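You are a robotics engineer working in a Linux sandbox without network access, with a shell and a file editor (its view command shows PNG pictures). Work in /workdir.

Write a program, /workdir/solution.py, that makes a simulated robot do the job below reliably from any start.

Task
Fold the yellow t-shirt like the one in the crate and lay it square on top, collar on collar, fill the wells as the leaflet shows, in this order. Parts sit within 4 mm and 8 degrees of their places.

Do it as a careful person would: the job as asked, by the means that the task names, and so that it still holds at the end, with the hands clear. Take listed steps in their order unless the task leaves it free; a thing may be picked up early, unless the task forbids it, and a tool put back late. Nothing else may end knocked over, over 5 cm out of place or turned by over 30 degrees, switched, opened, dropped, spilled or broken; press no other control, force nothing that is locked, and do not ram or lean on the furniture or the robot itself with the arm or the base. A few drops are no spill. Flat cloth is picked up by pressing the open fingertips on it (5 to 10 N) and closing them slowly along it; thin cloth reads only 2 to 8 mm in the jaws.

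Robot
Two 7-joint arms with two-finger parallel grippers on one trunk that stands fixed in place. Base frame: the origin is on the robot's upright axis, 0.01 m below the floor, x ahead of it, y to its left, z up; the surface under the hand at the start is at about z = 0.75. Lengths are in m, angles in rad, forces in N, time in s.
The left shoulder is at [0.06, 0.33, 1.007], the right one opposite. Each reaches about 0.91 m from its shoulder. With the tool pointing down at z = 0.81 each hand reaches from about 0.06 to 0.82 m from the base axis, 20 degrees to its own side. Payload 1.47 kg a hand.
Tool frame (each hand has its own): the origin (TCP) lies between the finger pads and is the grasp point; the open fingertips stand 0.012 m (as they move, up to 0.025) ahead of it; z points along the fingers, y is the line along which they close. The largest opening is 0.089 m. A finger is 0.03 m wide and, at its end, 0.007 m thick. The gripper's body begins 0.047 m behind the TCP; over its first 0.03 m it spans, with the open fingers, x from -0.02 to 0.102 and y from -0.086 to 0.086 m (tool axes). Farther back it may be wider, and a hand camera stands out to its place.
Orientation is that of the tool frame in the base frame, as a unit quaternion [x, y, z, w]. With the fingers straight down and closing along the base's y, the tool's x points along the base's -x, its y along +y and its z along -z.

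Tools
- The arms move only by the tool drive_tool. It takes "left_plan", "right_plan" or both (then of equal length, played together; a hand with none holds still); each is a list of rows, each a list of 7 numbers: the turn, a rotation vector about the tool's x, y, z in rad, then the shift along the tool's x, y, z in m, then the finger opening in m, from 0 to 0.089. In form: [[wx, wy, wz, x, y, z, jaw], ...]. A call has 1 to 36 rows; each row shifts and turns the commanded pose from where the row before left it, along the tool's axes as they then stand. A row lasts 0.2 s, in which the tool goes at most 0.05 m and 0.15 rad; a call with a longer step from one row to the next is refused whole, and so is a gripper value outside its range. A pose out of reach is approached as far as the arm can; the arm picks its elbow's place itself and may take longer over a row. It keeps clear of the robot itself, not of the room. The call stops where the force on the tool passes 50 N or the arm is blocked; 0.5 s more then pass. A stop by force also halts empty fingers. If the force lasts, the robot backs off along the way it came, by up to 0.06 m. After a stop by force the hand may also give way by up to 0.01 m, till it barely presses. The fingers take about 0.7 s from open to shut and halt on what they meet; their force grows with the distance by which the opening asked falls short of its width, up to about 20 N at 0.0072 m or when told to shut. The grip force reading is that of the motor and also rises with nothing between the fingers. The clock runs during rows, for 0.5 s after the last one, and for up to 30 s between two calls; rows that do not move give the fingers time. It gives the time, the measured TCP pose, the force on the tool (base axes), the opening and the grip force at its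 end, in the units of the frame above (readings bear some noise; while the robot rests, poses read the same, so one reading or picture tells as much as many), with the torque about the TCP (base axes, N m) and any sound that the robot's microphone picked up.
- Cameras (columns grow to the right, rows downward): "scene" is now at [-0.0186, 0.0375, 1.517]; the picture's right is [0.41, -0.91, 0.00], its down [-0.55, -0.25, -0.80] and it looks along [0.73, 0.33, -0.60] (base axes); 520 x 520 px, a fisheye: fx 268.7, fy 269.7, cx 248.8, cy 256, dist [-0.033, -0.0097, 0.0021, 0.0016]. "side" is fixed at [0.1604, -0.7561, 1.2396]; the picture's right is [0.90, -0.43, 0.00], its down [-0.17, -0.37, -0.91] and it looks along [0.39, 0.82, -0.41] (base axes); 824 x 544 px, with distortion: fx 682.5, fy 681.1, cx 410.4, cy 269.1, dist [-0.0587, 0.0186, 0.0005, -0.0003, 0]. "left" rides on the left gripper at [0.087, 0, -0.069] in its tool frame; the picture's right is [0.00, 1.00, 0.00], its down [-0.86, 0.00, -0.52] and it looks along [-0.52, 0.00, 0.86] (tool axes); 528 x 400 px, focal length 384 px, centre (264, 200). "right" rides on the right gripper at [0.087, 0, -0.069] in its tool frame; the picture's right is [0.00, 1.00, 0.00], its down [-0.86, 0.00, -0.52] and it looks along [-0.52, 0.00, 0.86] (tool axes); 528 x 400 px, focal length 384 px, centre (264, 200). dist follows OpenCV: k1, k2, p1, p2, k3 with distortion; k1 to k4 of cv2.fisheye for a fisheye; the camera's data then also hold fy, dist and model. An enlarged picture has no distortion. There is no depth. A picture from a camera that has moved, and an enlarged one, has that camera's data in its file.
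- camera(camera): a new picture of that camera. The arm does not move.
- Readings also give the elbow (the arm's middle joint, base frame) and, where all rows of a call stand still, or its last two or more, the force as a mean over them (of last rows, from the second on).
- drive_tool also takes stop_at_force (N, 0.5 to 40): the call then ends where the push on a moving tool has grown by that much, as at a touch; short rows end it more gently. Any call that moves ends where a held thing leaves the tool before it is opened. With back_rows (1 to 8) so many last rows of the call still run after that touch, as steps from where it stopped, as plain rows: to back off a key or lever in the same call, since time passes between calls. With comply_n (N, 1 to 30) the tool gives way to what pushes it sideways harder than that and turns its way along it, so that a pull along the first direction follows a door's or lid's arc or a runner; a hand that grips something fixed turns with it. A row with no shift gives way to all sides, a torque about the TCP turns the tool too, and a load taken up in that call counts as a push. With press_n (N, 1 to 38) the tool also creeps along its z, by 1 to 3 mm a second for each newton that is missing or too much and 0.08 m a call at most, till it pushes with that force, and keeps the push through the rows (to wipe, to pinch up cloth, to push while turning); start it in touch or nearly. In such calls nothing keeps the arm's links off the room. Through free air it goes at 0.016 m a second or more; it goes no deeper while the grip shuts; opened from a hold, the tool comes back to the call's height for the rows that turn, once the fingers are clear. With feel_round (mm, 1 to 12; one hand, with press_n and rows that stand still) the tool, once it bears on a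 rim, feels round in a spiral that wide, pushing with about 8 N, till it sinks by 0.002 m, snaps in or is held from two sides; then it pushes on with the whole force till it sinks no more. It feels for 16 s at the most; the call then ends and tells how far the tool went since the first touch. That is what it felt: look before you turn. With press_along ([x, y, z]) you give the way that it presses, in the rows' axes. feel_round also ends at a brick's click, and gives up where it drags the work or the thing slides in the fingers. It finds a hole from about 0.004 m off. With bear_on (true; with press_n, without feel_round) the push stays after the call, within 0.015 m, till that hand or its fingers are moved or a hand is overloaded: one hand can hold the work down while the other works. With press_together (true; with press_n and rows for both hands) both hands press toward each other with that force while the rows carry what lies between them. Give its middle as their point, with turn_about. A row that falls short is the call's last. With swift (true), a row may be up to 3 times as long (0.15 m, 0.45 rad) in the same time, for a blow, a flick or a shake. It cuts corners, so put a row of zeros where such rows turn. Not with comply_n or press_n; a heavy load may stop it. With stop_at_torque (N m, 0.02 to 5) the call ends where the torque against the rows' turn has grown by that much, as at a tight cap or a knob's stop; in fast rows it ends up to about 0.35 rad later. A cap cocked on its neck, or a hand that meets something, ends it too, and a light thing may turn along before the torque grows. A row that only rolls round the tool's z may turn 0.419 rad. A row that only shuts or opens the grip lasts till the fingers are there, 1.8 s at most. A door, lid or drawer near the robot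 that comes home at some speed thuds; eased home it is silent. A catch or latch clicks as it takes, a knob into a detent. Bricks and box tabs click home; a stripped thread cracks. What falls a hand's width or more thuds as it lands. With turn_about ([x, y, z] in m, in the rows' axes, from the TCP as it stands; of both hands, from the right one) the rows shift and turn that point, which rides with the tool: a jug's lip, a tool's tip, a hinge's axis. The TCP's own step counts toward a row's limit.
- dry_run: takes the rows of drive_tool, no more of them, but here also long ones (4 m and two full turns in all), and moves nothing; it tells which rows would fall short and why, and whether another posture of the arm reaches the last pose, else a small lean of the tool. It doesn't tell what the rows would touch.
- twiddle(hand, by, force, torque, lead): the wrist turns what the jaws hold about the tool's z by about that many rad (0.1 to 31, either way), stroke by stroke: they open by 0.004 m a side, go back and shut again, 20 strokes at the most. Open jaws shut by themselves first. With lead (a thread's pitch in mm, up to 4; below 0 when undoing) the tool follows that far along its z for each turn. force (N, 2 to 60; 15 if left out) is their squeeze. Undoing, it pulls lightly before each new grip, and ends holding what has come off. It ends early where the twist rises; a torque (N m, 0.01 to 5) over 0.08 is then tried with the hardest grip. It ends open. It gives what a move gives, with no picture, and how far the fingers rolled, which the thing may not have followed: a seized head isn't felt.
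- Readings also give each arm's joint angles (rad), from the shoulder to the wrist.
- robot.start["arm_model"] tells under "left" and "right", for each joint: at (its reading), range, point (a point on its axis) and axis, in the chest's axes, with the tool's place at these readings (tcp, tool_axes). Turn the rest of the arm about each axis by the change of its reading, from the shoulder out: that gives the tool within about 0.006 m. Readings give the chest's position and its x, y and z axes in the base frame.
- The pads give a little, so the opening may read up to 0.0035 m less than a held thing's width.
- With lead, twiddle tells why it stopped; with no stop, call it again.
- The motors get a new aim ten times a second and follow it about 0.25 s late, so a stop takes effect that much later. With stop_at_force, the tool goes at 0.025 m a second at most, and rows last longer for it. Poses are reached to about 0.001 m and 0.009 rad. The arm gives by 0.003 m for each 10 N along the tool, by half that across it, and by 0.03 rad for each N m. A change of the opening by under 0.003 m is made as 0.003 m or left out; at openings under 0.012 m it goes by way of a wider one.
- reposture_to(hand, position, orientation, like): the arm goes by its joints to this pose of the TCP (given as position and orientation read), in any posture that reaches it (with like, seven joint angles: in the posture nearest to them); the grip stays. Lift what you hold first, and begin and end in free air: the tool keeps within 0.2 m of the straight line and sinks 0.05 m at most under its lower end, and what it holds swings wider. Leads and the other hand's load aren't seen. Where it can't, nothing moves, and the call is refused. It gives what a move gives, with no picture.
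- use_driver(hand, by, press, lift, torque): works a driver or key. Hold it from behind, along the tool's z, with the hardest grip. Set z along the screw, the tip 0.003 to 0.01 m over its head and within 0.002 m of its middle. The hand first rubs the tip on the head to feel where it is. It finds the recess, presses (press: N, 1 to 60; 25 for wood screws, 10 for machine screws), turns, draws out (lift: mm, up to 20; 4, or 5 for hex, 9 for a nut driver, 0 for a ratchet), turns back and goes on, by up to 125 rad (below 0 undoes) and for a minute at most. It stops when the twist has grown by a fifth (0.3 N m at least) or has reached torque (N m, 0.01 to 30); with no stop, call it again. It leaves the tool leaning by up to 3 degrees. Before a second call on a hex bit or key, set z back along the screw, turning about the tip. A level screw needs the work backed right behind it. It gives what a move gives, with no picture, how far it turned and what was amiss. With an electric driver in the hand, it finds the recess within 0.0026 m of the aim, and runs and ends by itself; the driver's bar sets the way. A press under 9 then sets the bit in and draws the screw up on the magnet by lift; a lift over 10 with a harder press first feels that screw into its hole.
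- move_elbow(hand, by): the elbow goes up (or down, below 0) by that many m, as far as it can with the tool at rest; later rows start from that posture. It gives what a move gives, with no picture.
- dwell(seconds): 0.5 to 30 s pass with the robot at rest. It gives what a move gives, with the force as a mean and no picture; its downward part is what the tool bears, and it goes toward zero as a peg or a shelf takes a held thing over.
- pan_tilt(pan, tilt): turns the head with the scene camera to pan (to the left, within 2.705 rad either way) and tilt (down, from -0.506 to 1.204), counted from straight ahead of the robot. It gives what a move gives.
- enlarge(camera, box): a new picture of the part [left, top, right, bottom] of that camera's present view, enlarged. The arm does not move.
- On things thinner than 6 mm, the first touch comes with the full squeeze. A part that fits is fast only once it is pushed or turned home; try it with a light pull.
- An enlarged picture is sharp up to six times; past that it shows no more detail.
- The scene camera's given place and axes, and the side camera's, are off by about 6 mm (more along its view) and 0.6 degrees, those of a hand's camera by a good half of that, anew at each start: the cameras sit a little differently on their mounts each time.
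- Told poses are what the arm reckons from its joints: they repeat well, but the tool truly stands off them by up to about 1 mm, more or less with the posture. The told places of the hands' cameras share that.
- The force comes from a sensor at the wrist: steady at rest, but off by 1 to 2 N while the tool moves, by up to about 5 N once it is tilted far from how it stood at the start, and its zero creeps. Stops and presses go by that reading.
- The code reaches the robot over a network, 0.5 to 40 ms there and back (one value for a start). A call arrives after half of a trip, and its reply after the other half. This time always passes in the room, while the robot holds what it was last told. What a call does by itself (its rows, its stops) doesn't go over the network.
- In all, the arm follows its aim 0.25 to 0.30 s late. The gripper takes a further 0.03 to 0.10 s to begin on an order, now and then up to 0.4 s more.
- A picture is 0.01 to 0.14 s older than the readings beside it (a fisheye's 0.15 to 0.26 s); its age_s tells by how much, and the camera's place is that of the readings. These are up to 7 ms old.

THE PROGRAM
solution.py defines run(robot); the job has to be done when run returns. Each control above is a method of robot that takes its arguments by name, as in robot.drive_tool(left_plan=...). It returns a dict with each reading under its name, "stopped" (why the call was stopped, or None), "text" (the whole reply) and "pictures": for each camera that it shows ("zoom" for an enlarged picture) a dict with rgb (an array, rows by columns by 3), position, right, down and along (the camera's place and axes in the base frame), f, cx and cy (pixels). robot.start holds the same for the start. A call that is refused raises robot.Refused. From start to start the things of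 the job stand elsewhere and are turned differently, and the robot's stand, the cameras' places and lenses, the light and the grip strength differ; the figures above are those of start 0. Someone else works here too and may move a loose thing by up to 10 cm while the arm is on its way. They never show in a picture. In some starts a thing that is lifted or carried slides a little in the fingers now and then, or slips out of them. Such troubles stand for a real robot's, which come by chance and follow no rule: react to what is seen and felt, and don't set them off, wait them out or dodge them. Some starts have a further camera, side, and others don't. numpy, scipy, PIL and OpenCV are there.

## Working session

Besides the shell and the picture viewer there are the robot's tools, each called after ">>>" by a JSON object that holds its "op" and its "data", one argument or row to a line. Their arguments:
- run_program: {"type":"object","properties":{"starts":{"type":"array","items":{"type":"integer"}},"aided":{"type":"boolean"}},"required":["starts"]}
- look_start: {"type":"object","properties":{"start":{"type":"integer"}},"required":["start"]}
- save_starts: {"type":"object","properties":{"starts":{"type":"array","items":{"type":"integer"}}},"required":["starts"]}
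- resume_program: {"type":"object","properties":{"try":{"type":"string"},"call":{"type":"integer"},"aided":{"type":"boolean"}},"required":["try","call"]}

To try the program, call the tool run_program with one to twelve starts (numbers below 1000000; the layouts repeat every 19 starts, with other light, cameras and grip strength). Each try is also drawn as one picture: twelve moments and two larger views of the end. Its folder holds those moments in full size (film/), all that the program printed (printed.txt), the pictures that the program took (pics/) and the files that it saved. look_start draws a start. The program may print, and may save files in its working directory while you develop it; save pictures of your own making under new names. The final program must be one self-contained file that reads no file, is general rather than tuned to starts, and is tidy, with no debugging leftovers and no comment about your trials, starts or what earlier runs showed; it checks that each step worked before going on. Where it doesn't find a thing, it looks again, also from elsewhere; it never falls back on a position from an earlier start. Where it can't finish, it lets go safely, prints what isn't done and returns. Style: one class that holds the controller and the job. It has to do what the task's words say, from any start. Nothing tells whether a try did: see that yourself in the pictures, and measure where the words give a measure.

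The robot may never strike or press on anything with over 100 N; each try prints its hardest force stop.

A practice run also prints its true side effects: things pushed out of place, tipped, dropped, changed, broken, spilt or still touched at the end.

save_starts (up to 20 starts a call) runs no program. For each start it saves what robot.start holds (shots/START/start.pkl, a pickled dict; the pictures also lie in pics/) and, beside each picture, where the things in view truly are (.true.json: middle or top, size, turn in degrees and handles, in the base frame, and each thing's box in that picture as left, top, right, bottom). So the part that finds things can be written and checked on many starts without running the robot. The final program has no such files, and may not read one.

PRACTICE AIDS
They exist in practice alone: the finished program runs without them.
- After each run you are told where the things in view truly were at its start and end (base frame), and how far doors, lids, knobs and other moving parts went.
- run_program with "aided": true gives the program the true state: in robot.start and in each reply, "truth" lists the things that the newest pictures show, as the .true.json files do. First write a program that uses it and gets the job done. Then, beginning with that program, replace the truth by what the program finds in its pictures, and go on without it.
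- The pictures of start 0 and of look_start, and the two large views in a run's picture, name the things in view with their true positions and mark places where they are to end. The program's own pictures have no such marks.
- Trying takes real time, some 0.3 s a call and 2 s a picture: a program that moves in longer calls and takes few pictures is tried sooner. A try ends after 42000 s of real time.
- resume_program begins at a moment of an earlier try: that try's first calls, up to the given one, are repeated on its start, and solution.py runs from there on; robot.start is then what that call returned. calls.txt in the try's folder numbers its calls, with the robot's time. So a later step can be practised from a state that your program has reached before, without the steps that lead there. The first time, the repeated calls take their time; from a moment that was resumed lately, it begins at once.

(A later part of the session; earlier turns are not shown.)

```bash
cd /workdir && cat src/20_see.py src/22_cal.py src/24_fit.py
```

```text
    # ------------------------------------------------------------------ finding the bench, the crate and the parts

    def find_crate(self, shots, guess, span, turn, cell):
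        levels = {RIM: outline(CRATE, CRATE_INSIDE), STRIP: outline(*(part.well for part in PARTS.values()))}
        return next(self.matches(shots, levels, guess, span, np.arange(-turn, turn + 1e-6, 8 * cell), cell))

    def search(self):
        """Look round with both hands until the crate shows. Gives its rough frame."""
        for h, bearings in (('right', (0.3, -0.3)), ('left', (-0.4, 0.1)), ('right', (0.8, -0.9)), ('left', (0.7, -0.9))):
            for bearing in bearings:
                middle = self.shoulder(h)[:2] + 0.64 * ray(bearing)
                frame, score = self.find_crate([self.look(h, middle, 0.64, slant=0.3)], at(middle, 0.0), 0.35, 1.1, 0.003)
                if 0.17 < score < 0.4:
                    frame, score = self.find_crate([self.look(h, frame[:2], 0.6, slant=0.2)], frame, 0.1, 0.3, 0.003)
                if score > 0.3:
                    return frame
            self.park(h)
        raise RuntimeError('the crate is nowhere in sight')

    def find_front_edge(self, shots):
        """A frame on the bench's front edge, with x across it."""
        along = np.arange(-0.45, 0.45, 0.003)
        line = np.stack([0 * along, along], -1), 0 * along
        return next(self.matches(shots, {0.0: line}, np.zeros(3), (0.07, 0.002), np.arange(-0.1, 0.1, 0.004), 0.002))

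    def rebase(self, frame, z=0.0):
        self.origin = self.origin + self.axes.apply(at(frame[:2], z))
        self.axes = self.axes * Rotation.from_euler('z', frame[2])

    def survey(self):
        """Find the crate, calibrate both hand cameras and set the bench frame."""
        self.park(*HANDS)
        crate = self.search()
        self.rebase(at(outward(crate, [-0.28, CRATE[3] / 2]), crate[2]))
        self.park(*HANDS)
        shots, heights = [], []
        for h in HANDS:
            aim = np.array([0.16, np.clip(self.shoulder(h)[1], -0.27, 0.3)])
            views = [self.look(h, aim + offset, *view) for offset, *view in (
                ((0, 0), 0.58, 0, 0), ((0, 0.13), 0.45, 1.4, 0.1), ((0, 0), 0.3, 1.4, 0),
                ((0.1, 0), 0.45, 0, 0.45), ((0, 0), 0.3, -1.4, 0), ((0, -0.13), 0.45, -1.4, 0.1))]
            heights.append(self.calibrate(h, views, aim))
            shots += views
            self.park(h)
        self.rebase(np.zeros(3), np.mean(heights))
        edge, score = self.find_front_edge(shots)
        if score < 0.25:
            raise RuntimeError("the bench's edge does not show")
        self.rebase(edge)
        self.crate = np.array([0.28, -CRATE[3] / 2, 0.0])
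        self.locate_crate()

    def locate_crate(self):
        h = self.nearer(self.crate)
        for turn, span in ((0.0, 0.12), (0.7, 0.3), (-0.7, 0.3)):
            shot = self.look(h, self.crate[:2] - [0.03, 0], 0.55, turn)
            frame, score = self.find_crate([shot], self.crate, span, 0.5, 0.003)
            if score > 0.25:
                self.crate = self.find_crate([shot], frame, 0.012, 0.024, 0.001)[0]
                return
        raise RuntimeError('the crate is no longer in sight')

    def take_stock(self):
        """Find on the bench all parts that are not yet in their wells."""
        self.parts = {name: self.well(name) for name in PARTS if name in self.done}
        for x, ys in ((0.1, (-0.45, -0.25, -0.05, 0.15)), (0.32, (-0.52, -0.44)), (0.2, (0.15, 0.35, 0.55)),
                      (0.04, (-0.55, -0.35, -0.15, 0.05))):
            if len(self.parts) < len(PARTS):
                shots = [self.look(self.nearer((x, y)), (x, y), 0.45, slant=0.3) for y in ys]
                for name in set(PARTS) - set(self.parts):
                    frame = self.find_part(name, shots, [x + 0.06, np.mean(ys)], (0.2, np.ptp(ys) / 2 + 0.15))
                    if frame is not None:
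                        self.parts[name] = frame

    def triangulate(self, shots, pixels, valid, slack):
        """Where features (pixels per picture) lie, and by what angles their lines of sight miss them."""
        eyes, lines = map(np.array, zip(*(self.sight(s, p) for s, p in zip(shots, pixels))))
        eyes = eyes + slack
        across = (np.eye(3) - lines[..., None] * lines[..., None, :]) * valid[..., None, None]
        points = np.linalg.solve(across.sum(0), np.einsum('snij,sj->ni', across, eyes)[..., None])[..., 0]
        away = points - eyes[:, None]
        return points, np.einsum('snij,snj->sni', across, away / norm(away)[..., None])[valid]

    def calibrate(self, h, shots, middle):
        """Work out how a hand's camera sits on its mount. Gives the height at which it sees the bench top."""
        cell = 0.0012
        XY = grid(middle - 0.3, middle + 0.3, cell)
        maps, seen = [], []
        for shot in shots:
            grey = np.log(self.sample(shot, shot['rgb'], at(XY, 0.01)).sum(-1, dtype=np.float32) + 30)
            grey = cv2.GaussianBlur(grey, (0, 0), 1.0) - cv2.GaussianBlur(grey, (0, 0), 5)
            grey /= np.sqrt(cv2.GaussianBlur(grey ** 2, (0, 0), 8)) + 0.01
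            maps.append(np.clip(128 + 50 * grey, 0, 255).astype(np.uint8))
            seen.append(cv2.erode((self.sample(shot, self.unhidden(shot), at(XY, 0.01)) > 0.99).astype(np.uint8), disc(16)))
        first = cv2.goodFeaturesToTrack(maps[0], 700, 0.02, 10, mask=seen[0], blockSize=11)
        tracks, valid = [], []
        for image, shown in zip(maps, seen):
            there, found, error = cv2.calcOpticalFlowPyrLK(maps[0], image, first, None, winSize=(23, 23), maxLevel=2)
            back = cv2.calcOpticalFlowPyrLK(image, maps[0], there, None, winSize=(23, 23), maxLevel=2)[0]
            shown = cv2.remap(shown, there, None, cv2.INTER_NEAREST)
            valid.append(((found > 0) & (shown > 0) & (error < 22) & (norm(back - first) < 0.4))[:, 0])
            tracks.append(XY[0, 0] + cell * there[:, 0, ::-1])
        keep = np.sum(valid, 0) >= 3
        if keep.sum() < 25:
            raise RuntimeError('the %s camera shows too little detail' % h)
        valid = np.array(valid)[:, keep]
        pixels = [self.project(shot, at(track[keep], 0.01)) for shot, track in zip(shots, tracks)]
        scatter = np.array([0.003, 0.003, 0.007] + [0.006] * 3 + [0.0008] * 3 * len(shots))

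        def scene(x):
            self.mount[h], slack = np.split(x * scatter, [6])
            return self.triangulate(shots, pixels, valid, slack.reshape(-1, 3))

        best = least_squares(lambda x: np.append(scene(x)[1] / 0.0007, x), 0 * scatter, loss='soft_l1', f_scale=1.5).x
        heights = scene(best)[0][:, 2]
        crowd = (abs(heights - heights[:, None]) < 0.002).sum(1)
        lowest = heights[crowd > 0.5 * crowd.max()].min()
        return np.median(heights[abs(heights - lowest - 0.001) < 0.004])

    def edge_map(self, shots, XY, z):
        """The edges that the pictures show at height z, as vectors at twice their angle."""
        total, count = 0.0, 0.0
        for shot in shots:
            image = cv2.GaussianBlur(shot['rgb'].astype(np.float32), (0, 0), 0.5)
            image = cv2.GaussianBlur(np.log(self.sample(shot, image, at(XY, z)) + 25), (0, 0), 0.7)
            edge = ((np.gradient(image, axis=0) + 1j * np.gradient(image, axis=1)) ** 2).mean(-1)
            seen = cv2.erode(self.sample(shot, self.unhidden(shot), at(XY, z)), disc(3)) > 0.99
            total = total + seen * edge / (abs(edge) + 0.06 * np.sqrt(abs(edge)) + 1e-9)
            count = count + seen
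        return np.dstack([total.real, total.imag]).astype(np.float32) / np.maximum(count, 1, dtype=np.float32)[..., None]

    def matches(self, shots, levels, guess, span, turns=(0.0,), cell=0.001):
        """Frames near guess in which outlines, {height: outline}, lie on edges, best first, with scores up to 1."""
        extent = int(max(norm(points).max() for points, _ in levels.values()) / cell) + 2
        reach = (extent + 4) * cell + np.asarray(span)
        XY = grid(guess[:2] - reach, guess[:2] + reach, cell)
        levels = [(self.edge_map(shots, XY, z), *shape) for z, shape in levels.items()]

        def everywhere(turn, edges, points, normals):
            kernel = np.zeros((2 * extent + 1, 2 * extent + 1, 2), np.float32)
            index = np.round(outward(np.array([extent, extent, turn]), points / cell)).astype(int)
            np.add.at(kernel, tuple(index.T), ray(2 * (normals + turn)) / len(points))
            return sum(cv2.filter2D(edges[..., k], -1, kernel[..., k], borderType=cv2.BORDER_CONSTANT) for k in (0, 1))

        def around(places, turn, edges, points, normals):
            index = (places[:, None] + outward(np.array([0, 0, turn]), points) - XY[0, 0]) / cell
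            found = cv2.remap(edges, index[..., ::-1].astype(np.float32), None, cv2.INTER_CUBIC)
            return (found * ray(2 * (normals + turn))).sum(-1).mean(-1)

        table = np.array([np.mean([everywhere(guess[2] + turn, *level) for level in levels], 0) for turn in turns])
        table[:, (abs(XY - guess[:2]) > span).any(-1)] = -1
        while table.max() > -1:
            k, i, j = np.unravel_index(table.argmax(), table.shape)
            table[:, norm(XY - XY[i, j]) < 0.012] = -1
            places = XY[i, j] + grid([-1.5, -1.5], [1.6, 1.6], 0.15).reshape(-1, 2) * cell
            fine = guess[2] + turns[k] + (np.linspace(-1, 1, 15) * (turns[1] - turns[0]) if len(turns) > 1 else np.zeros(1))
            scores = np.array([np.mean([around(places, turn, *level) for level in levels], 0) for turn in fine])
            k, i = np.unravel_index(scores.argmax(), scores.shape)
            yield np.array([*places[i], fine[k]]), scores.max()

    def find_part(self, name, shots, near, span, base=0.0, trusting=False):
        """The frame in which the pictures show a part standing at height base, or None.
        Trusting, the outline of its top is enough; else its colour has to show too."""
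        part = PARTS[name]
        top, (side, normals) = outline((0, 0, *part.top)), outline((0, 0, *part.size))
        turns = np.arange(0, np.pi, 0.1) if len(part.size) > 1 else (0.0,)
        best, found = 0.45 if len(part.size) > 1 else 0.28, None
        for frame, score in islice(self.matches(shots, {base + part.height: top}, at(near, 0.0), span, turns), 12):
            if trusting:
                self.note('top', name, score)
                return frame if score > 0.4 else None
            walls, lids, rings = [], [], []
            for shot in shots:
                facing = ray(normals + frame[2]) @ unit(self.camera(shot)[0] - at(frame[:2], part.height))[:2] > 0.12
                foot = outward(frame, side[facing])
                walls += [self.pixels(shot, at(foot, base + share * part.height)) for share in (0.35, 0.55, 0.75)]
                lids += [self.pixels(shot, at(outward(frame, top[0] * k), base + part.height)) for k in (0.3, 0.6, 0.8)]
                rings += [self.pixels(shot, at(outward(frame, top[0] * 1.35), base + part.height))]
            walls, lids, rings = map(np.concatenate, (walls, lids, rings))
            sides = lids if part.colour in ('white', 'amber') else walls
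            if len(sides) < 10 or len(lids) < 100:
                continue
            brighter = (rings.sum(-1) < np.percentile(lids.sum(-1), 15)).mean()
            merit = score * min(1.0, colours(sides)[part.colour].mean() / (0.95 if sides is lids else 0.4)) * (0.5 + 0.5 * brighter)
            if merit > best:
                best, found = merit, frame
        return found

    def pixels(self, shot, points):
        """The colours of those of the points that a picture shows."""
        if not len(points):
            return np.zeros((0, 3))
        shown = self.sample(shot, self.unhidden(shot), points[None])[0] > 0.99
        return self.sample(shot, shot['rgb'], points[None])[0, shown].astype(float)
```

```bash
cd /workdir && cat src/30_parts.py
```

```text
    # ------------------------------------------------------------------ handling the parts and the crate

    def well(self, name):
        return at(outward(self.crate, PARTS[name].well[:2]), self.crate[2])

    def obstacles(self, but=None):
        """Frame, footprint and height of what stands on the bench."""
        pile = at(outward(self.crate, PILE[:2]), self.crate[2])
        return [(self.crate, CRATE[2:], RIM), (pile, np.add(PILE[2:], 0.02), PILE_TOP + 0.045 * ('shirt' in self.done))] + [
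            (frame, PARTS[name].size, PARTS[name].height + FLOOR * (name in self.done))
            for name, frame in self.parts.items() if name != but]

    def clearance(self, way, but=None):
        """The least distance between the gripper at a way point and the things on the bench."""
        p, R, jaw = way
        hull = [(x, side * (jaw / 2 + y), z) for x in (-0.016, 0, 0.016) for side in (1, -1)
                for y, z in ((0, self.tip(jaw)), (0.008, self.tip(jaw)), (0.014, 0), (0.024, -0.022), (0.041, -0.047))]
        hull += [(x, y, z) for y in (-0.04, 0, 0.04)
                 for x, z in ((-0.02, -0.047), (0.04, -0.047), (0.102, -0.047), (-0.04, -0.08), (-0.045, -0.12))]
        hull = p + R.apply(hull)
        return min(np.maximum(beyond(frame, size, hull[:, :2]), hull[:, 2] - top).min() for frame, size, top in self.obstacles(but))

    def grip_way(self, name, xy, base, yaw, lean, play):
        """The way point that has the fingers round the upper end of a part standing at xy."""
        part = PARTS[name]
        R = tool(yaw, lean)
        pads = self.tips_at(xy, base + max(part.height - 0.04, 0.029), R, part.size[-1])[0] + R.apply(UP * 0.006)
        return at(xy, pads[2]) - R.apply(UP * 0.006), R, min(part.size[-1] + play, WIDE)

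    def plan_grip(self, name, goal, base):
        """The hand, the lean, and the tool's headings at a part and at its goal that suit best."""
        plans = []
        for h in HANDS:
            for lean in np.arange(0, 1.1, 0.1):
                ends = []
                for frame, z, play in ((self.parts[name], 0.0, 0.022), (goal, base, 0.01)):
                    options = [(9.0, 0.0)]
                    for yaw in frame[2] + np.arange(0, 6.28, np.pi / (1 if len(PARTS[name].size) > 1 else 12)):
                        turn = abs(wrap(yaw - self.bearing(h, frame)))
                        way = self.grip_way(name, frame[:2], z, yaw, lean, play)
                        if turn < 2.3 and self.stretch(h, *way[:2]) < WRIST_REACH - 0.008:
                            options.append((0.1 * turn + 150 * max(0.0, (0.001 if z else 0.008) - self.clearance(way, name)), yaw))
                    ends.append(min(options))
                plans.append((ends[0][0] + ends[1][0] + lean + self.distance(h, goal), h, lean, ends[0][1], ends[1][1]))
        if min(plans)[0] > 4:
            raise RuntimeError('there is no way to grip the ' + name)
        return min(plans)[1:]

    def close_views(self, h, xy, z):
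        return [self.look(h, xy, 0.27, turn, 0.25, z) for turn in (1.2, -1.2)]

    def pick(self, name, h, yaw, lean):
        """Close a hand on a part, after a last look from just above it."""
        part, frame = PARTS[name], self.parts[name]
        p, R, jaw = self.grip_way(name, frame[:2], 0.0, yaw, lean, 0.022)
        self.travel({h: (p + UP * 0.1, R, WIDE)})
        again = self.find_part(name, [self.picture(h)], frame[:2], 0.02, trusting=True)
        if again is None or norm(again[:2] - frame[:2]) > 0.005:
            raise RuntimeError('the %s is not where it was' % name)
        self.go(h, (p + UP * 0.045, R, jaw))
        if self.go(h, (p, R, jaw), stop_at_force=4) or not self.arrived(h, (p, R)):
            raise RuntimeError('the fingers do not get round the ' + name)
        self.go(h, (p, R, part.size[-1] + 0.006), (p, R, part.size[-1] - 0.005), rest=1)
        self.note('grip', name, h, yaw, lean, again - frame, self.width(h), self.last[h + '_grip_force'])
        if abs(self.width(h) - part.size[-1]) > 0.004:
            raise RuntimeError('the %s is not in the fingers' % name)
        self.holding.add(h)

    def route(self, name, start, goal):
        """A point to pass and a height that take a part to its goal as low as may be."""
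        vias = np.vstack([grid([0.04, -0.53], [0.45, 0.2], 0.02).reshape(-1, 2), (start + goal) / 2])
        share = np.linspace(0, 1, 40)[:, None, None]
        path = np.concatenate([end + share * (vias - end) for end in (start, goal)])
        room = norm(PARTS[name].size) / 2 + 0.015
        height = np.max([top * (beyond(frame, size, path) < room).any(0) for frame, size, top in self.obstacles(name)], 0)
        best = np.argmin(8 * height + norm(vias - start) + norm(vias - goal) + 0.01 * norm(vias - vias[-1]))
        return vias[best], height[best] + 0.014

    def carry(self, name, h, goal, base, yaws, lean):
        start = self.parts[name][:2]
        via, height = self.route(name, start, goal[:2])
        first, last = (self.bearing(h, xy) + wrap(yaw - self.bearing(h, xy)) for xy, yaw in zip((start, goal), yaws))
        stops = ((start, first), (via, (first + last) / 2), (goal[:2], last))
        self.go(h, *(self.grip_way(name, xy, height, yaw, lean, -0.005) for xy, yaw in stops), step=0.03)

    def seat(self, name, h, goal, yaw, lean):
        """Lower the held part into its well; where it meets the edge, try again a little to the side."""
        def way(offset, z):
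            return self.grip_way(name, goal[:2] + offset, z, yaw, lean, -0.005)

        def height():
            return self.pose(h)[0][2] - way(0, 0.0)[0][2]

        offsets = [np.zeros(2)] + [0.0014 * ring * ray(yaw + np.pi * i / (3 * ring)) for ring in (1, 2, 3) for i in range(6 * ring)]
        likely, above = np.zeros(2), STRIP + 0.007
        for _ in range(14):
            offset = offsets.pop(int(np.argmin(norm(np.array(offsets) - likely))))
            self.go(h, way(offset, above), rest=1)
            before = np.array(self.last[h + '_ft_torque'])
            if not self.go(h, way(offset, STRIP - 0.007), step=0.0012, stop_at_force=2.5) or height() < STRIP - 0.004:
                self.go(h, way(offset, FLOOR - 0.003), step=0.002, stop_at_force=7)
                self.note('seated', offset, height(), self.last[h + '_wrist_force'])
                if height() < STRIP - 0.008:
                    return True
            torque = self.axes.inv().apply(self.last[h + '_ft_torque'] - before)
            likely = 0.8 * offset + 0.0014 * unit([torque[1], -torque[0]])
            self.note('rim', offset, height(), self.last[h + '_wrist_force'], torque)
            above = max(height(), STRIP) + 0.003
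            self.go(h, way(offset, above))
        return False

    def release(self, h, play):
        self.holding.discard(h)
        self.go(h, self.shifted(h, 0, min(self.width(h) + play, WIDE)), rest=1)
        self.go(h, self.shifted(h, UP * 0.06), step=0.03)

    def set_down(self, name, h, goal, yaw, lean):
        self.go(h, self.grip_way(name, goal[:2], 0.014, yaw, lean, -0.005), step=0.03)
        self.go(h, self.grip_way(name, goal[:2], -0.003, yaw, lean, -0.005), step=0.002, stop_at_force=3)
        self.parts[name] = goal
        self.release(h, 0.014)

    def free_spot(self, name, limit):
        """A place on the bench for a part, clear of everything and to the right of limit."""
        spots = grid([0.055, -0.52], [0.36, limit], 0.01).reshape(-1, 2)
        room = np.min([beyond(frame, size, spots) for frame, size, _ in self.obstacles(name)], 0)
        cost = norm(spots - self.parts[name][:2]) - 30 * np.minimum(room, 0.062)
        cost += 10 * np.min([[max(0.78, self.distance(h, spot), self.distance(h, self.parts[name])) for spot in spots] for h in HANDS], 0)
        return at(spots[cost.argmin()], 0.0)

    def move_part(self, name, goal=None):
        """One attempt to take a part to a place on the bench or, without one, into its well."""
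        if name not in self.parts:
            raise RuntimeError('the %s is nowhere in sight' % name)
        base = FLOOR if goal is None else 0.0
        h = self.plan_grip(name, self.well(name) if base else goal, base)[0]
        if base:
            goal = self.locate_well(name, h)
        frame = self.find_part(name, self.close_views(h, self.parts[name][:2], PARTS[name].height), self.parts[name][:2], 0.02, trusting=True)
        if frame is None:
            raise RuntimeError('the %s is not where it was' % name)
        self.parts[name] = frame
        h, lean, *yaws = self.plan_grip(name, goal, base)
        self.pick(name, h, yaws[0], lean)
        self.carry(name, h, goal, base, yaws, lean)
        if not base:
            return self.set_down(name, h, goal, yaws[1], lean)
        if not self.seat(name, h, goal, yaws[1], lean):
            self.parts[name] = goal
            self.carry(name, h, frame, 0.0, yaws[::-1], lean)
            self.set_down(name, h, frame, yaws[0], lean)
            raise RuntimeError('the %s does not go into its well' % name)
        self.release(h, 0.011)

    def locate_well(self, name, h):
        for _ in range(2):
            shots = [self.look(h, self.well(name)[:2], 0.3, turn, 0.0, STRIP) for turn in (1.2, -1.2)]
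            empty = [other for other in PARTS if other not in self.done][:2]
            wells = outline(*((*np.subtract(PARTS[other].well[:2], PARTS[name].well[:2]), *PARTS[other].well[2:]) for other in empty))
            frame, score = next(self.matches(shots, {STRIP: wells}, self.well(name), 0.01, cell=0.0007))
            self.note('well', name, frame - self.well(name), score)
            if score > 0.35:
                self.crate = self.crate + frame - self.well(name)
                return frame
            self.locate_crate()
        raise RuntimeError('the well of the %s does not show' % name)

    def sits(self, name):
        """Whether a part is seen to stand on the floor of its well."""
        well = self.well(name)
        shots = [self.look(self.nearer(well), well[:2], 0.27, turn, slant, FLOOR + PARTS[name].height) for turn, slant in ((0.6, 0), (0, 0.6))]
        frame = self.find_part(name, shots, well[:2], 0.015, FLOOR, trusting=True)
        self.note('sits', name, None if frame is None else frame - well)
        return frame is not None and norm(frame[:2] - well[:2]) < 0.005

    def wall_grip(self, h, x, frames):
        """Way points that have a hand on the crate's left wall with the crate in each of these frames, or None."""
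        for lean in np.arange(0, 1.0, 0.05):
            ways = [self.tips_at(outward(frame, [x, (CRATE[3] + CRATE_INSIDE[3]) / 4]), 0.013, tool(frame[2], lean), 0.0) for frame in frames]
            if max(self.stretch(h, *way[:2]) for way in ways) < WRIST_REACH - 0.008:
                return ways
        return None

    def slide_crate(self, goal):
        """Slide the crate to a frame, with one hand on its wall and the fingers of the other in a well."""
        for _ in range(4):
            if norm(self.crate[:2] - goal[:2]) < 0.008:
                return
            frames, hole = (self.crate, goal), next(iter(PARTS.values())).well
            h, ways = 'left', dict(left=self.wall_grip('left', hole[0], frames), right=[
                self.tips_at(outward(frame, hole[:2]), 0.014, tool(frame[2]), 0.026) for frame in frames])
            if not ways[h]:
                h, ways = 'right', dict(right=self.wall_grip('right', 0.0, (self.crate, self.crate + [0, 0.07, 0])))
            if not ways[h]:
                raise RuntimeError('the crate is out of reach')
            self.travel({k: (w[0][0] + UP * 0.035, w[0][1], 0.024 if k == h else 0.014) for k, w in ways.items()})
            if self.move({k: [(*w[0][:2], self.jaw[k])] for k, w in ways.items()}, 0.004, stop_at_force=5):
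                raise RuntimeError('the fingers do not get a hold on the crate')
            self.move({k: w[:1] for k, w in ways.items()}, rest=1)
            if not 0.004 < self.width(h) < 0.012:
                raise RuntimeError("the crate's wall is not in the fingers")
            stuck = self.move({k: w[1:] for k, w in ways.items()}, stop_at_force=18)
            self.note('slid', stuck, [self.last[k + '_wrist_force'] for k in ways])
            self.move({k: [self.shifted(k, UP * z, 0.022) for z in (0, 0, 0.05)] for k in ways}, 0.03)
            self.crate = self.crate + at((self.pose(h)[0] - ways[h][0][0])[:2], 0.0)
            self.locate_crate()
            if stuck:
                break
        raise RuntimeError('the crate does not slide')
```

```bash
cd /workdir; cat dev/cm.py dev/end.py dev/ol.py dev/pick.py dev/ed.py; ls runs | tail -40; ls dev
```

```text
import sys,glob;sys.path.insert(0,'/workdir/dev')
from off import *
def load(f):
    b=Packer(Fake);b.__dict__.update(pickle.load(open(f,'rb')));return b
def ortho(b,low=(-0.06,-0.3),high=(0.6,0.72),cell=0.002,z=0.004,keys=True,S=None):
    XY=grid(low,high,cell);tot=0;cnt=0
    for s in S or b.shots:
        w=b.sample(s,cv2.distanceTransform(np.pad(b.unhidden(s)[1:-1,1:-1],1).astype(np.uint8),cv2.DIST_L2,3),at(XY,z))**6
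        tot=tot+w[...,None]*b.sample(s,s['rgb'],at(XY,z));cnt=cnt+w
    im=np.ascontiguousarray((tot/np.maximum(cnt,1e-9)[...,None]).astype(np.uint8))
    if keys and hasattr(b,'keys'):
        for k,c in zip(b.keys,[(255,0,0),(255,0,255),(0,0,255),(0,255,255),(255,255,255)]):
            i=((k[:2]-low)/cell).astype(int);cv2.circle(im,(int(i[1]),int(i[0])),3,c,-1)
    return np.ascontiguousarray(im[::-1,::-1])
if __name__=='__main__':
    run,starts,pat,cols=sys.argv[1],sys.argv[2].split(','),sys.argv[3],int(sys.argv[4]);cell=float(sys.argv[5]) if len(sys.argv)>5 else 0.003
    box=[float(x) for x in sys.argv[6].split(',')] if len(sys.argv)>6 else (-0.06,-0.2,0.58,0.72)
    if starts==['all']: starts=[d.split('start')[-1] for d in sorted(glob.glob(f'/workdir/runs/{run}_start*'))]
    ims=[];lab=[]
    for s in starts:
      for p in pat.split(','):
        p,*ix=p.split(':')
        F=sorted(glob.glob(f'/workdir/runs/{run}_start{s}/[oc][0-9][0-9]_{p}.*'),key=lambda f:f.split('/')[-1][1:3])
        if ix: F=[F[int(i)] if -len(F)<=int(i)<len(F) else None for i in ix]
        for f in F:
            W,H=int((box[3]-box[1])/cell),int((box[2]-box[0])/cell)
            im=np.zeros((H,W,3),np.uint8) if f is None else ortho(load(f),box[:2],box[2:],cell,z=0.04 if 'end' in f else 0.004) if f.endswith('pkl') else cv2.imread(f)[120:440,30:490,::-1]
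            ims.append(cv2.resize(im,(W,H)));lab.append(s+' '+(f.split('/')[-1][:-4] if f else ''))
    show(ims,cols,1,lab)
import sys;sys.path.insert(0,'/workdir/dev')
from cm import *
ims=[];lab=[]
for d in sys.argv[1:]:
  for d in sorted(glob.glob(f'/workdir/runs/{d}')):
    for f in sorted(glob.glob(d+'/c*hang.png'))[:1]: ims.append(cv2.resize(cv2.imread(f)[170:420,200:450,::-1],(400,400)));lab.append(d[-12:])
    for f in sorted(glob.glob(d+'/o*end.pkl')):
        b=load(f);p=outward(b.crate,PILE[:2]);c=0.001
        im=ortho(b,p-0.2,p+0.1999,c,z=0.042,S=b.shots[:1])
        q=((p+0.2-outward(b.crate,np.array(PILE[:2])+np.array([[1,1],[1,-1],[-1,-1],[-1,1]])*np.array(PILE[2:])/2))/c).astype(np.int32)[:,::-1]
        cv2.polylines(im,[np.ascontiguousarray(q)],True,(0,0,255),1);ims.append(im);lab.append(d[-12:])
        ims.append(b.shots[-1]['rgb'][:,64:464]);lab.append('')
show(ims,3,1,lab)
import sys;sys.path.insert(0,'/workdir/dev')
from cm import *
run=sys.argv[1]
for s in sys.argv[2].split(','):
    F=sorted(glob.glob(f'/workdir/runs/{run}_start{s}/o*_obs.pkl'))[int(sys.argv[3]):]
    fr=load(F[0]).fit_shirt()[0]
    for f in F[1:]:
        b=load(f);P=inward(fr,b.bench[b.cloth]);L=[];R=[]
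        for x in (-0.02,-0.06,-0.12,-0.18,-0.24,-0.3,-0.36,-0.41):
            y=P[abs(P[:,0]-x)<0.004,1];L.append(y.max() if len(y) else 0);R.append(y.min() if len(y) else 0)
        print(s,f[-11:-8],(1000*np.array(L)).astype(int),(-1000*np.array(R)).astype(int),(1000*inward(fr,b.keys[:4,:2])).astype(int).tolist())
import sys
lo=int(sys.argv[1]);L=[int(x) for x in sys.argv[2].split(',')]
print([next(s for s in range(lo,lo+229) if s%12==k%12 and s%19==l) for k,l in enumerate(L)])
def sub(f,*pairs):
    s=open('/workdir/'+f).read()
    for a,b in pairs:
        assert a in s,(f,a)
        s=s.replace(a,b)
    open('/workdir/'+f,'w').write(s)
def put(f,a,b,new):
    s=open('/workdir/'+f).read();i=s.index(a);j=s.index(b,i+1) if b else len(s)
    open('/workdir/'+f,'w').write(s[:i]+new+s[j:])
022_start233
023_start240
023_start241
023_start242
023_start243
023_start244
023_start245
023_start246
023_start247
023_start249
023_start250
023_start275
023_start296
024_start240
025_start341
025_start342
025_start344
025_start345
025_start347
025_start391
025_start406
025_start468
025_start469
025_start470
025_start471
025_start472
026_start518
026_start615
026_start616
026_start648
026_start649
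026_start713
026_start714
026_start715
026_start716
026_start717
026_start718
026_start719
027_start717
028_start717
__pycache__
base.py
cam.py
cm.py
d1.py
d2.py
d3.py
d4.py
e1.py
e10.py
e11.py
e12.py
e13.py
e2.py
e3.py
e4.py
e5.py
e6.py
e7.py
e8.py
e9.py
ed.py
end.py
hm.py
hooks.py
lib2.py
lib3.py
mont.py
off.py
ol.py
pick.py
show.py
sol.py
tail.py
truth.py
w.sh
```

```bash
cd /workdir && python dev/cm.py 026 all obs:0:1:2:3 8 0.0045 && cp tmp/a.png tmp/b.png && python dev/end.py '027*' '028*'
```

```text
(no output)
```

View /workdir/tmp/b.png

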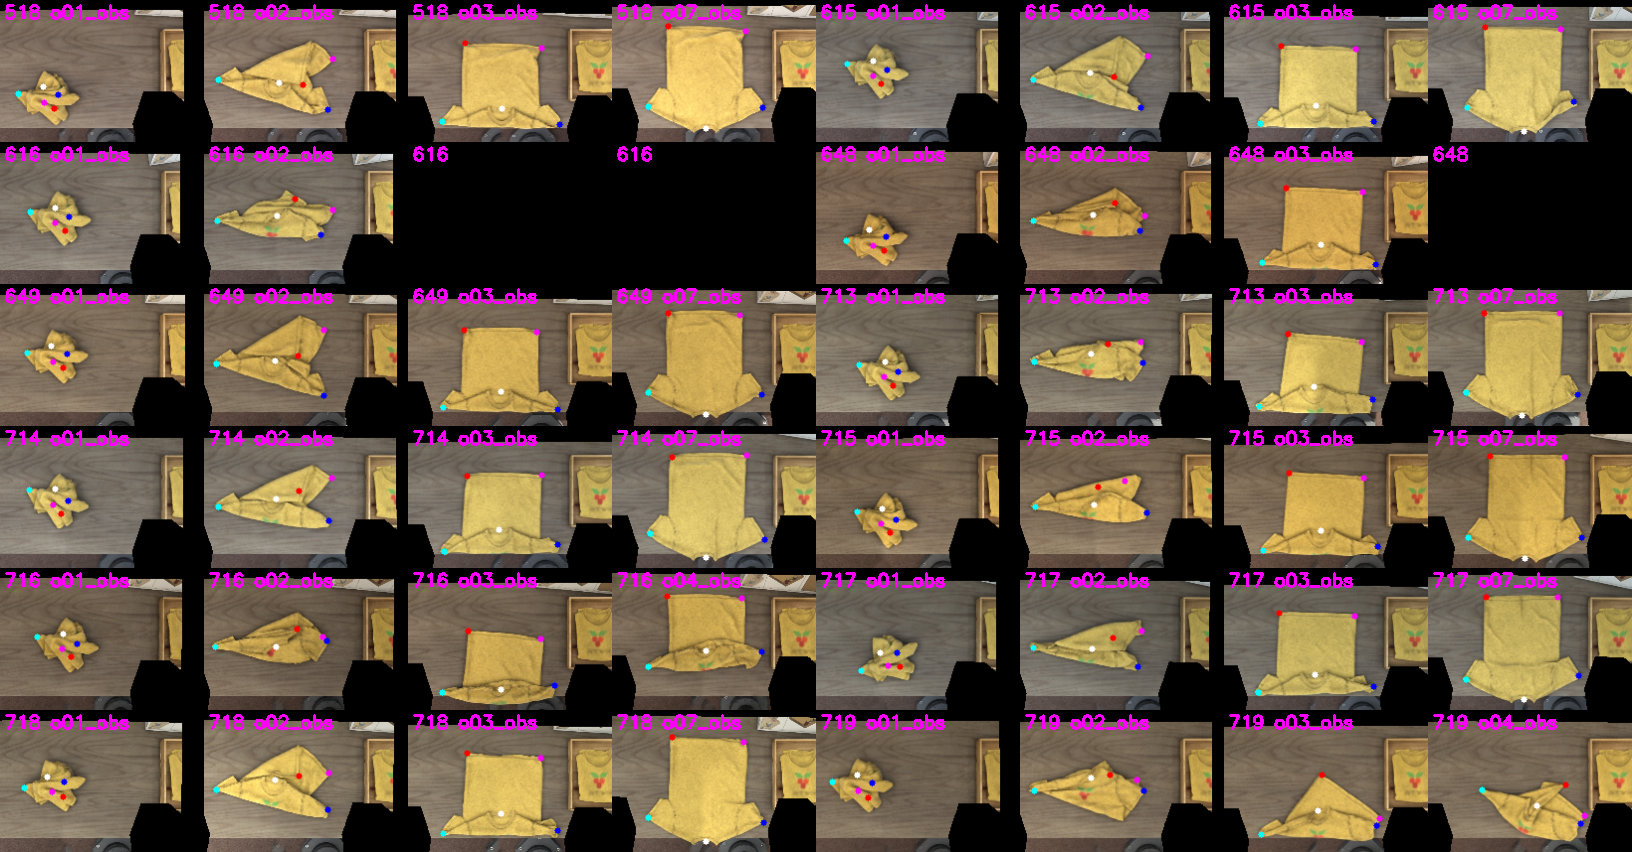

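View /workdir/tmp/a.png

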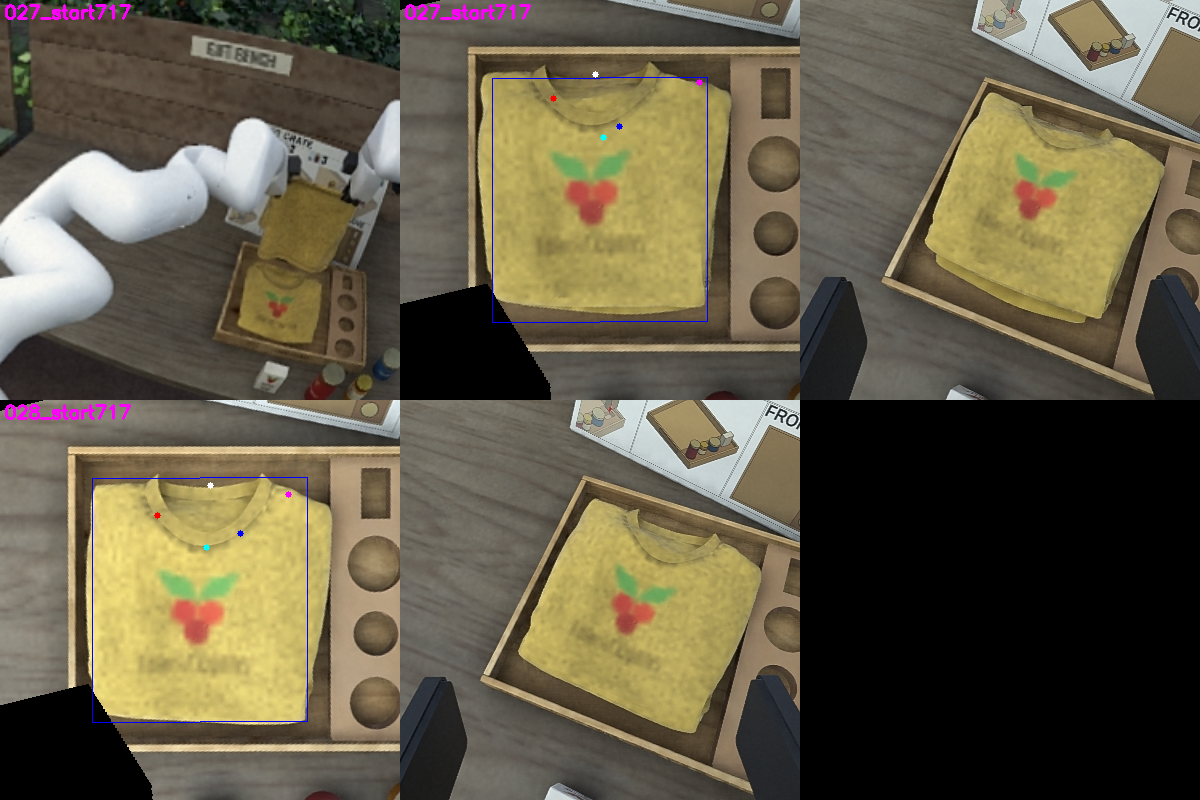

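View /workdir/start0/pics/000_scene.png

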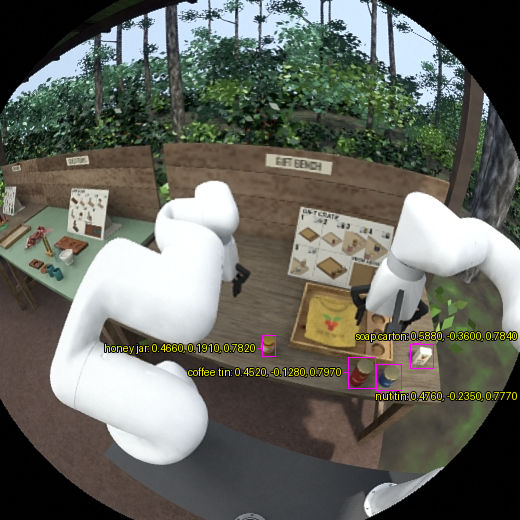

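```bash
cd /workdir && python dev/ol.py 026 649,713,717 3; grep -h -E "span|print " runs/026_start*/log.txt | awk '{printf "%s %s; ", $2, $3}'; python dev/cm.py 026 649,713,717 obs:3:4:5:6:7:8 6 0.0022 -0.04,0.02,0.52,0.6
```

```text
649 o08 [136 132 126 120 115 107 101 107] [165 169 167 167 166 224 260 206] [[-7, 109], [-21, -157], [-381, -257], [-357, -23]]
649 o09 [ 96  98 102 110 115 107 101 107] [153 153 157 159 162 220 258 196] [[-23, 24], [-8, -140], [-374, -253], [-354, -22]]
649 o10 [ 90  90  94 102 109 105  99  99] [159 155 133 119 108 106 106 104] [[-31, 18], [-24, -154], [-347, 40], [-355, -24]]
649 o11 [ 92  96 102 106 109 105  99  99] [ 89  95 101 105 104 104 106 104] [[-29, 17], [-6, -50], [-346, 39], [-355, -25]]
649 o13 [  0   0   0 174 193 181 171 159] [  0   0   0  -6  80  78  70 -23] [[-214, 59], [-214, -23], [-254, 64], [-257, 61]]
713 o08 [133 129 121 116 110 108 102 108] [166 168 170 169 167 217 249 217] [[0, 90], [-12, -158], [-378, -243], [-362, -34]]
713 o09 [ 91  97 105 118 116 110 104 108] [154 158 160 161 159 217 247 203] [[-18, 31], [0, -142], [-368, -239], [-359, -40]]
713 o10 [ 85  89  97 106 108 102  94  96] [130 124 118 109 105 103 101 103] [[-24, 24], [-1, -112], [-376, 37], [-360, -45]]
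713 o11 [ 73  81  89 102 102  98  90  94] [ 88 100 110 119 117 111 103 105] [[-18, 11], [-23, -24], [-356, 36], [-357, -48]]
713 o13 [  0   0 103 106 106 110   0   0] [  0   0  88  87  97 105   0   0] [[-153, 24], [-158, -23], [-198, -1], [-197, -27]]
717 o08 [139 137 127 122 116 106 104 102] [162 168 164 163 161 223 257 183] [[-6, 124], [-11, -158], [-360, -251], [-340, -8]]
717 o09 [ 93  97 103 106 114 110 106 102] [154 158 156 157 159 221 253 179] [[-17, 35], [0, -148], [-357, -249], [-335, -6]]
717 o10 [ 87  87  95  96 104 100  94  90] [132 130 124 119 113 107 109 105] [[-25, 25], [0, -118], [-346, 31], [-341, -18]]
717 o11 [ 71  75  85  90 100  96  92  90] [ 78  88 106 113 117 111 111 107] [[-18, 9], [-17, -39], [-342, 30], [-340, -20]]
717 o13 [ 0  0  0 92 88 92 94  0] [  0   0   0  95 101 117 119   0] [[-181, 3], [-181, -27], [-233, -6], [-251, -23]]
span 0.5149; print 5.9676; = self.pinch({h:; span 0.507; print 14.5032; span 0.5156; print 0.0; span 0.5002; print 10.8485; span 0.501; print 9.8198; span 0.4892; print 6.9955; span 0.5102; print 11.0614; span 0.5139; print 8.318; span 0.5147; print 0.0098; span 0.5141; print 8.3519; span 0.5116; print 10.5732; span 0.5136; print 12.1827; = self.pinch({h:; span 0.5026; print 2.6172; span 0.4054; print 0.0; 
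```

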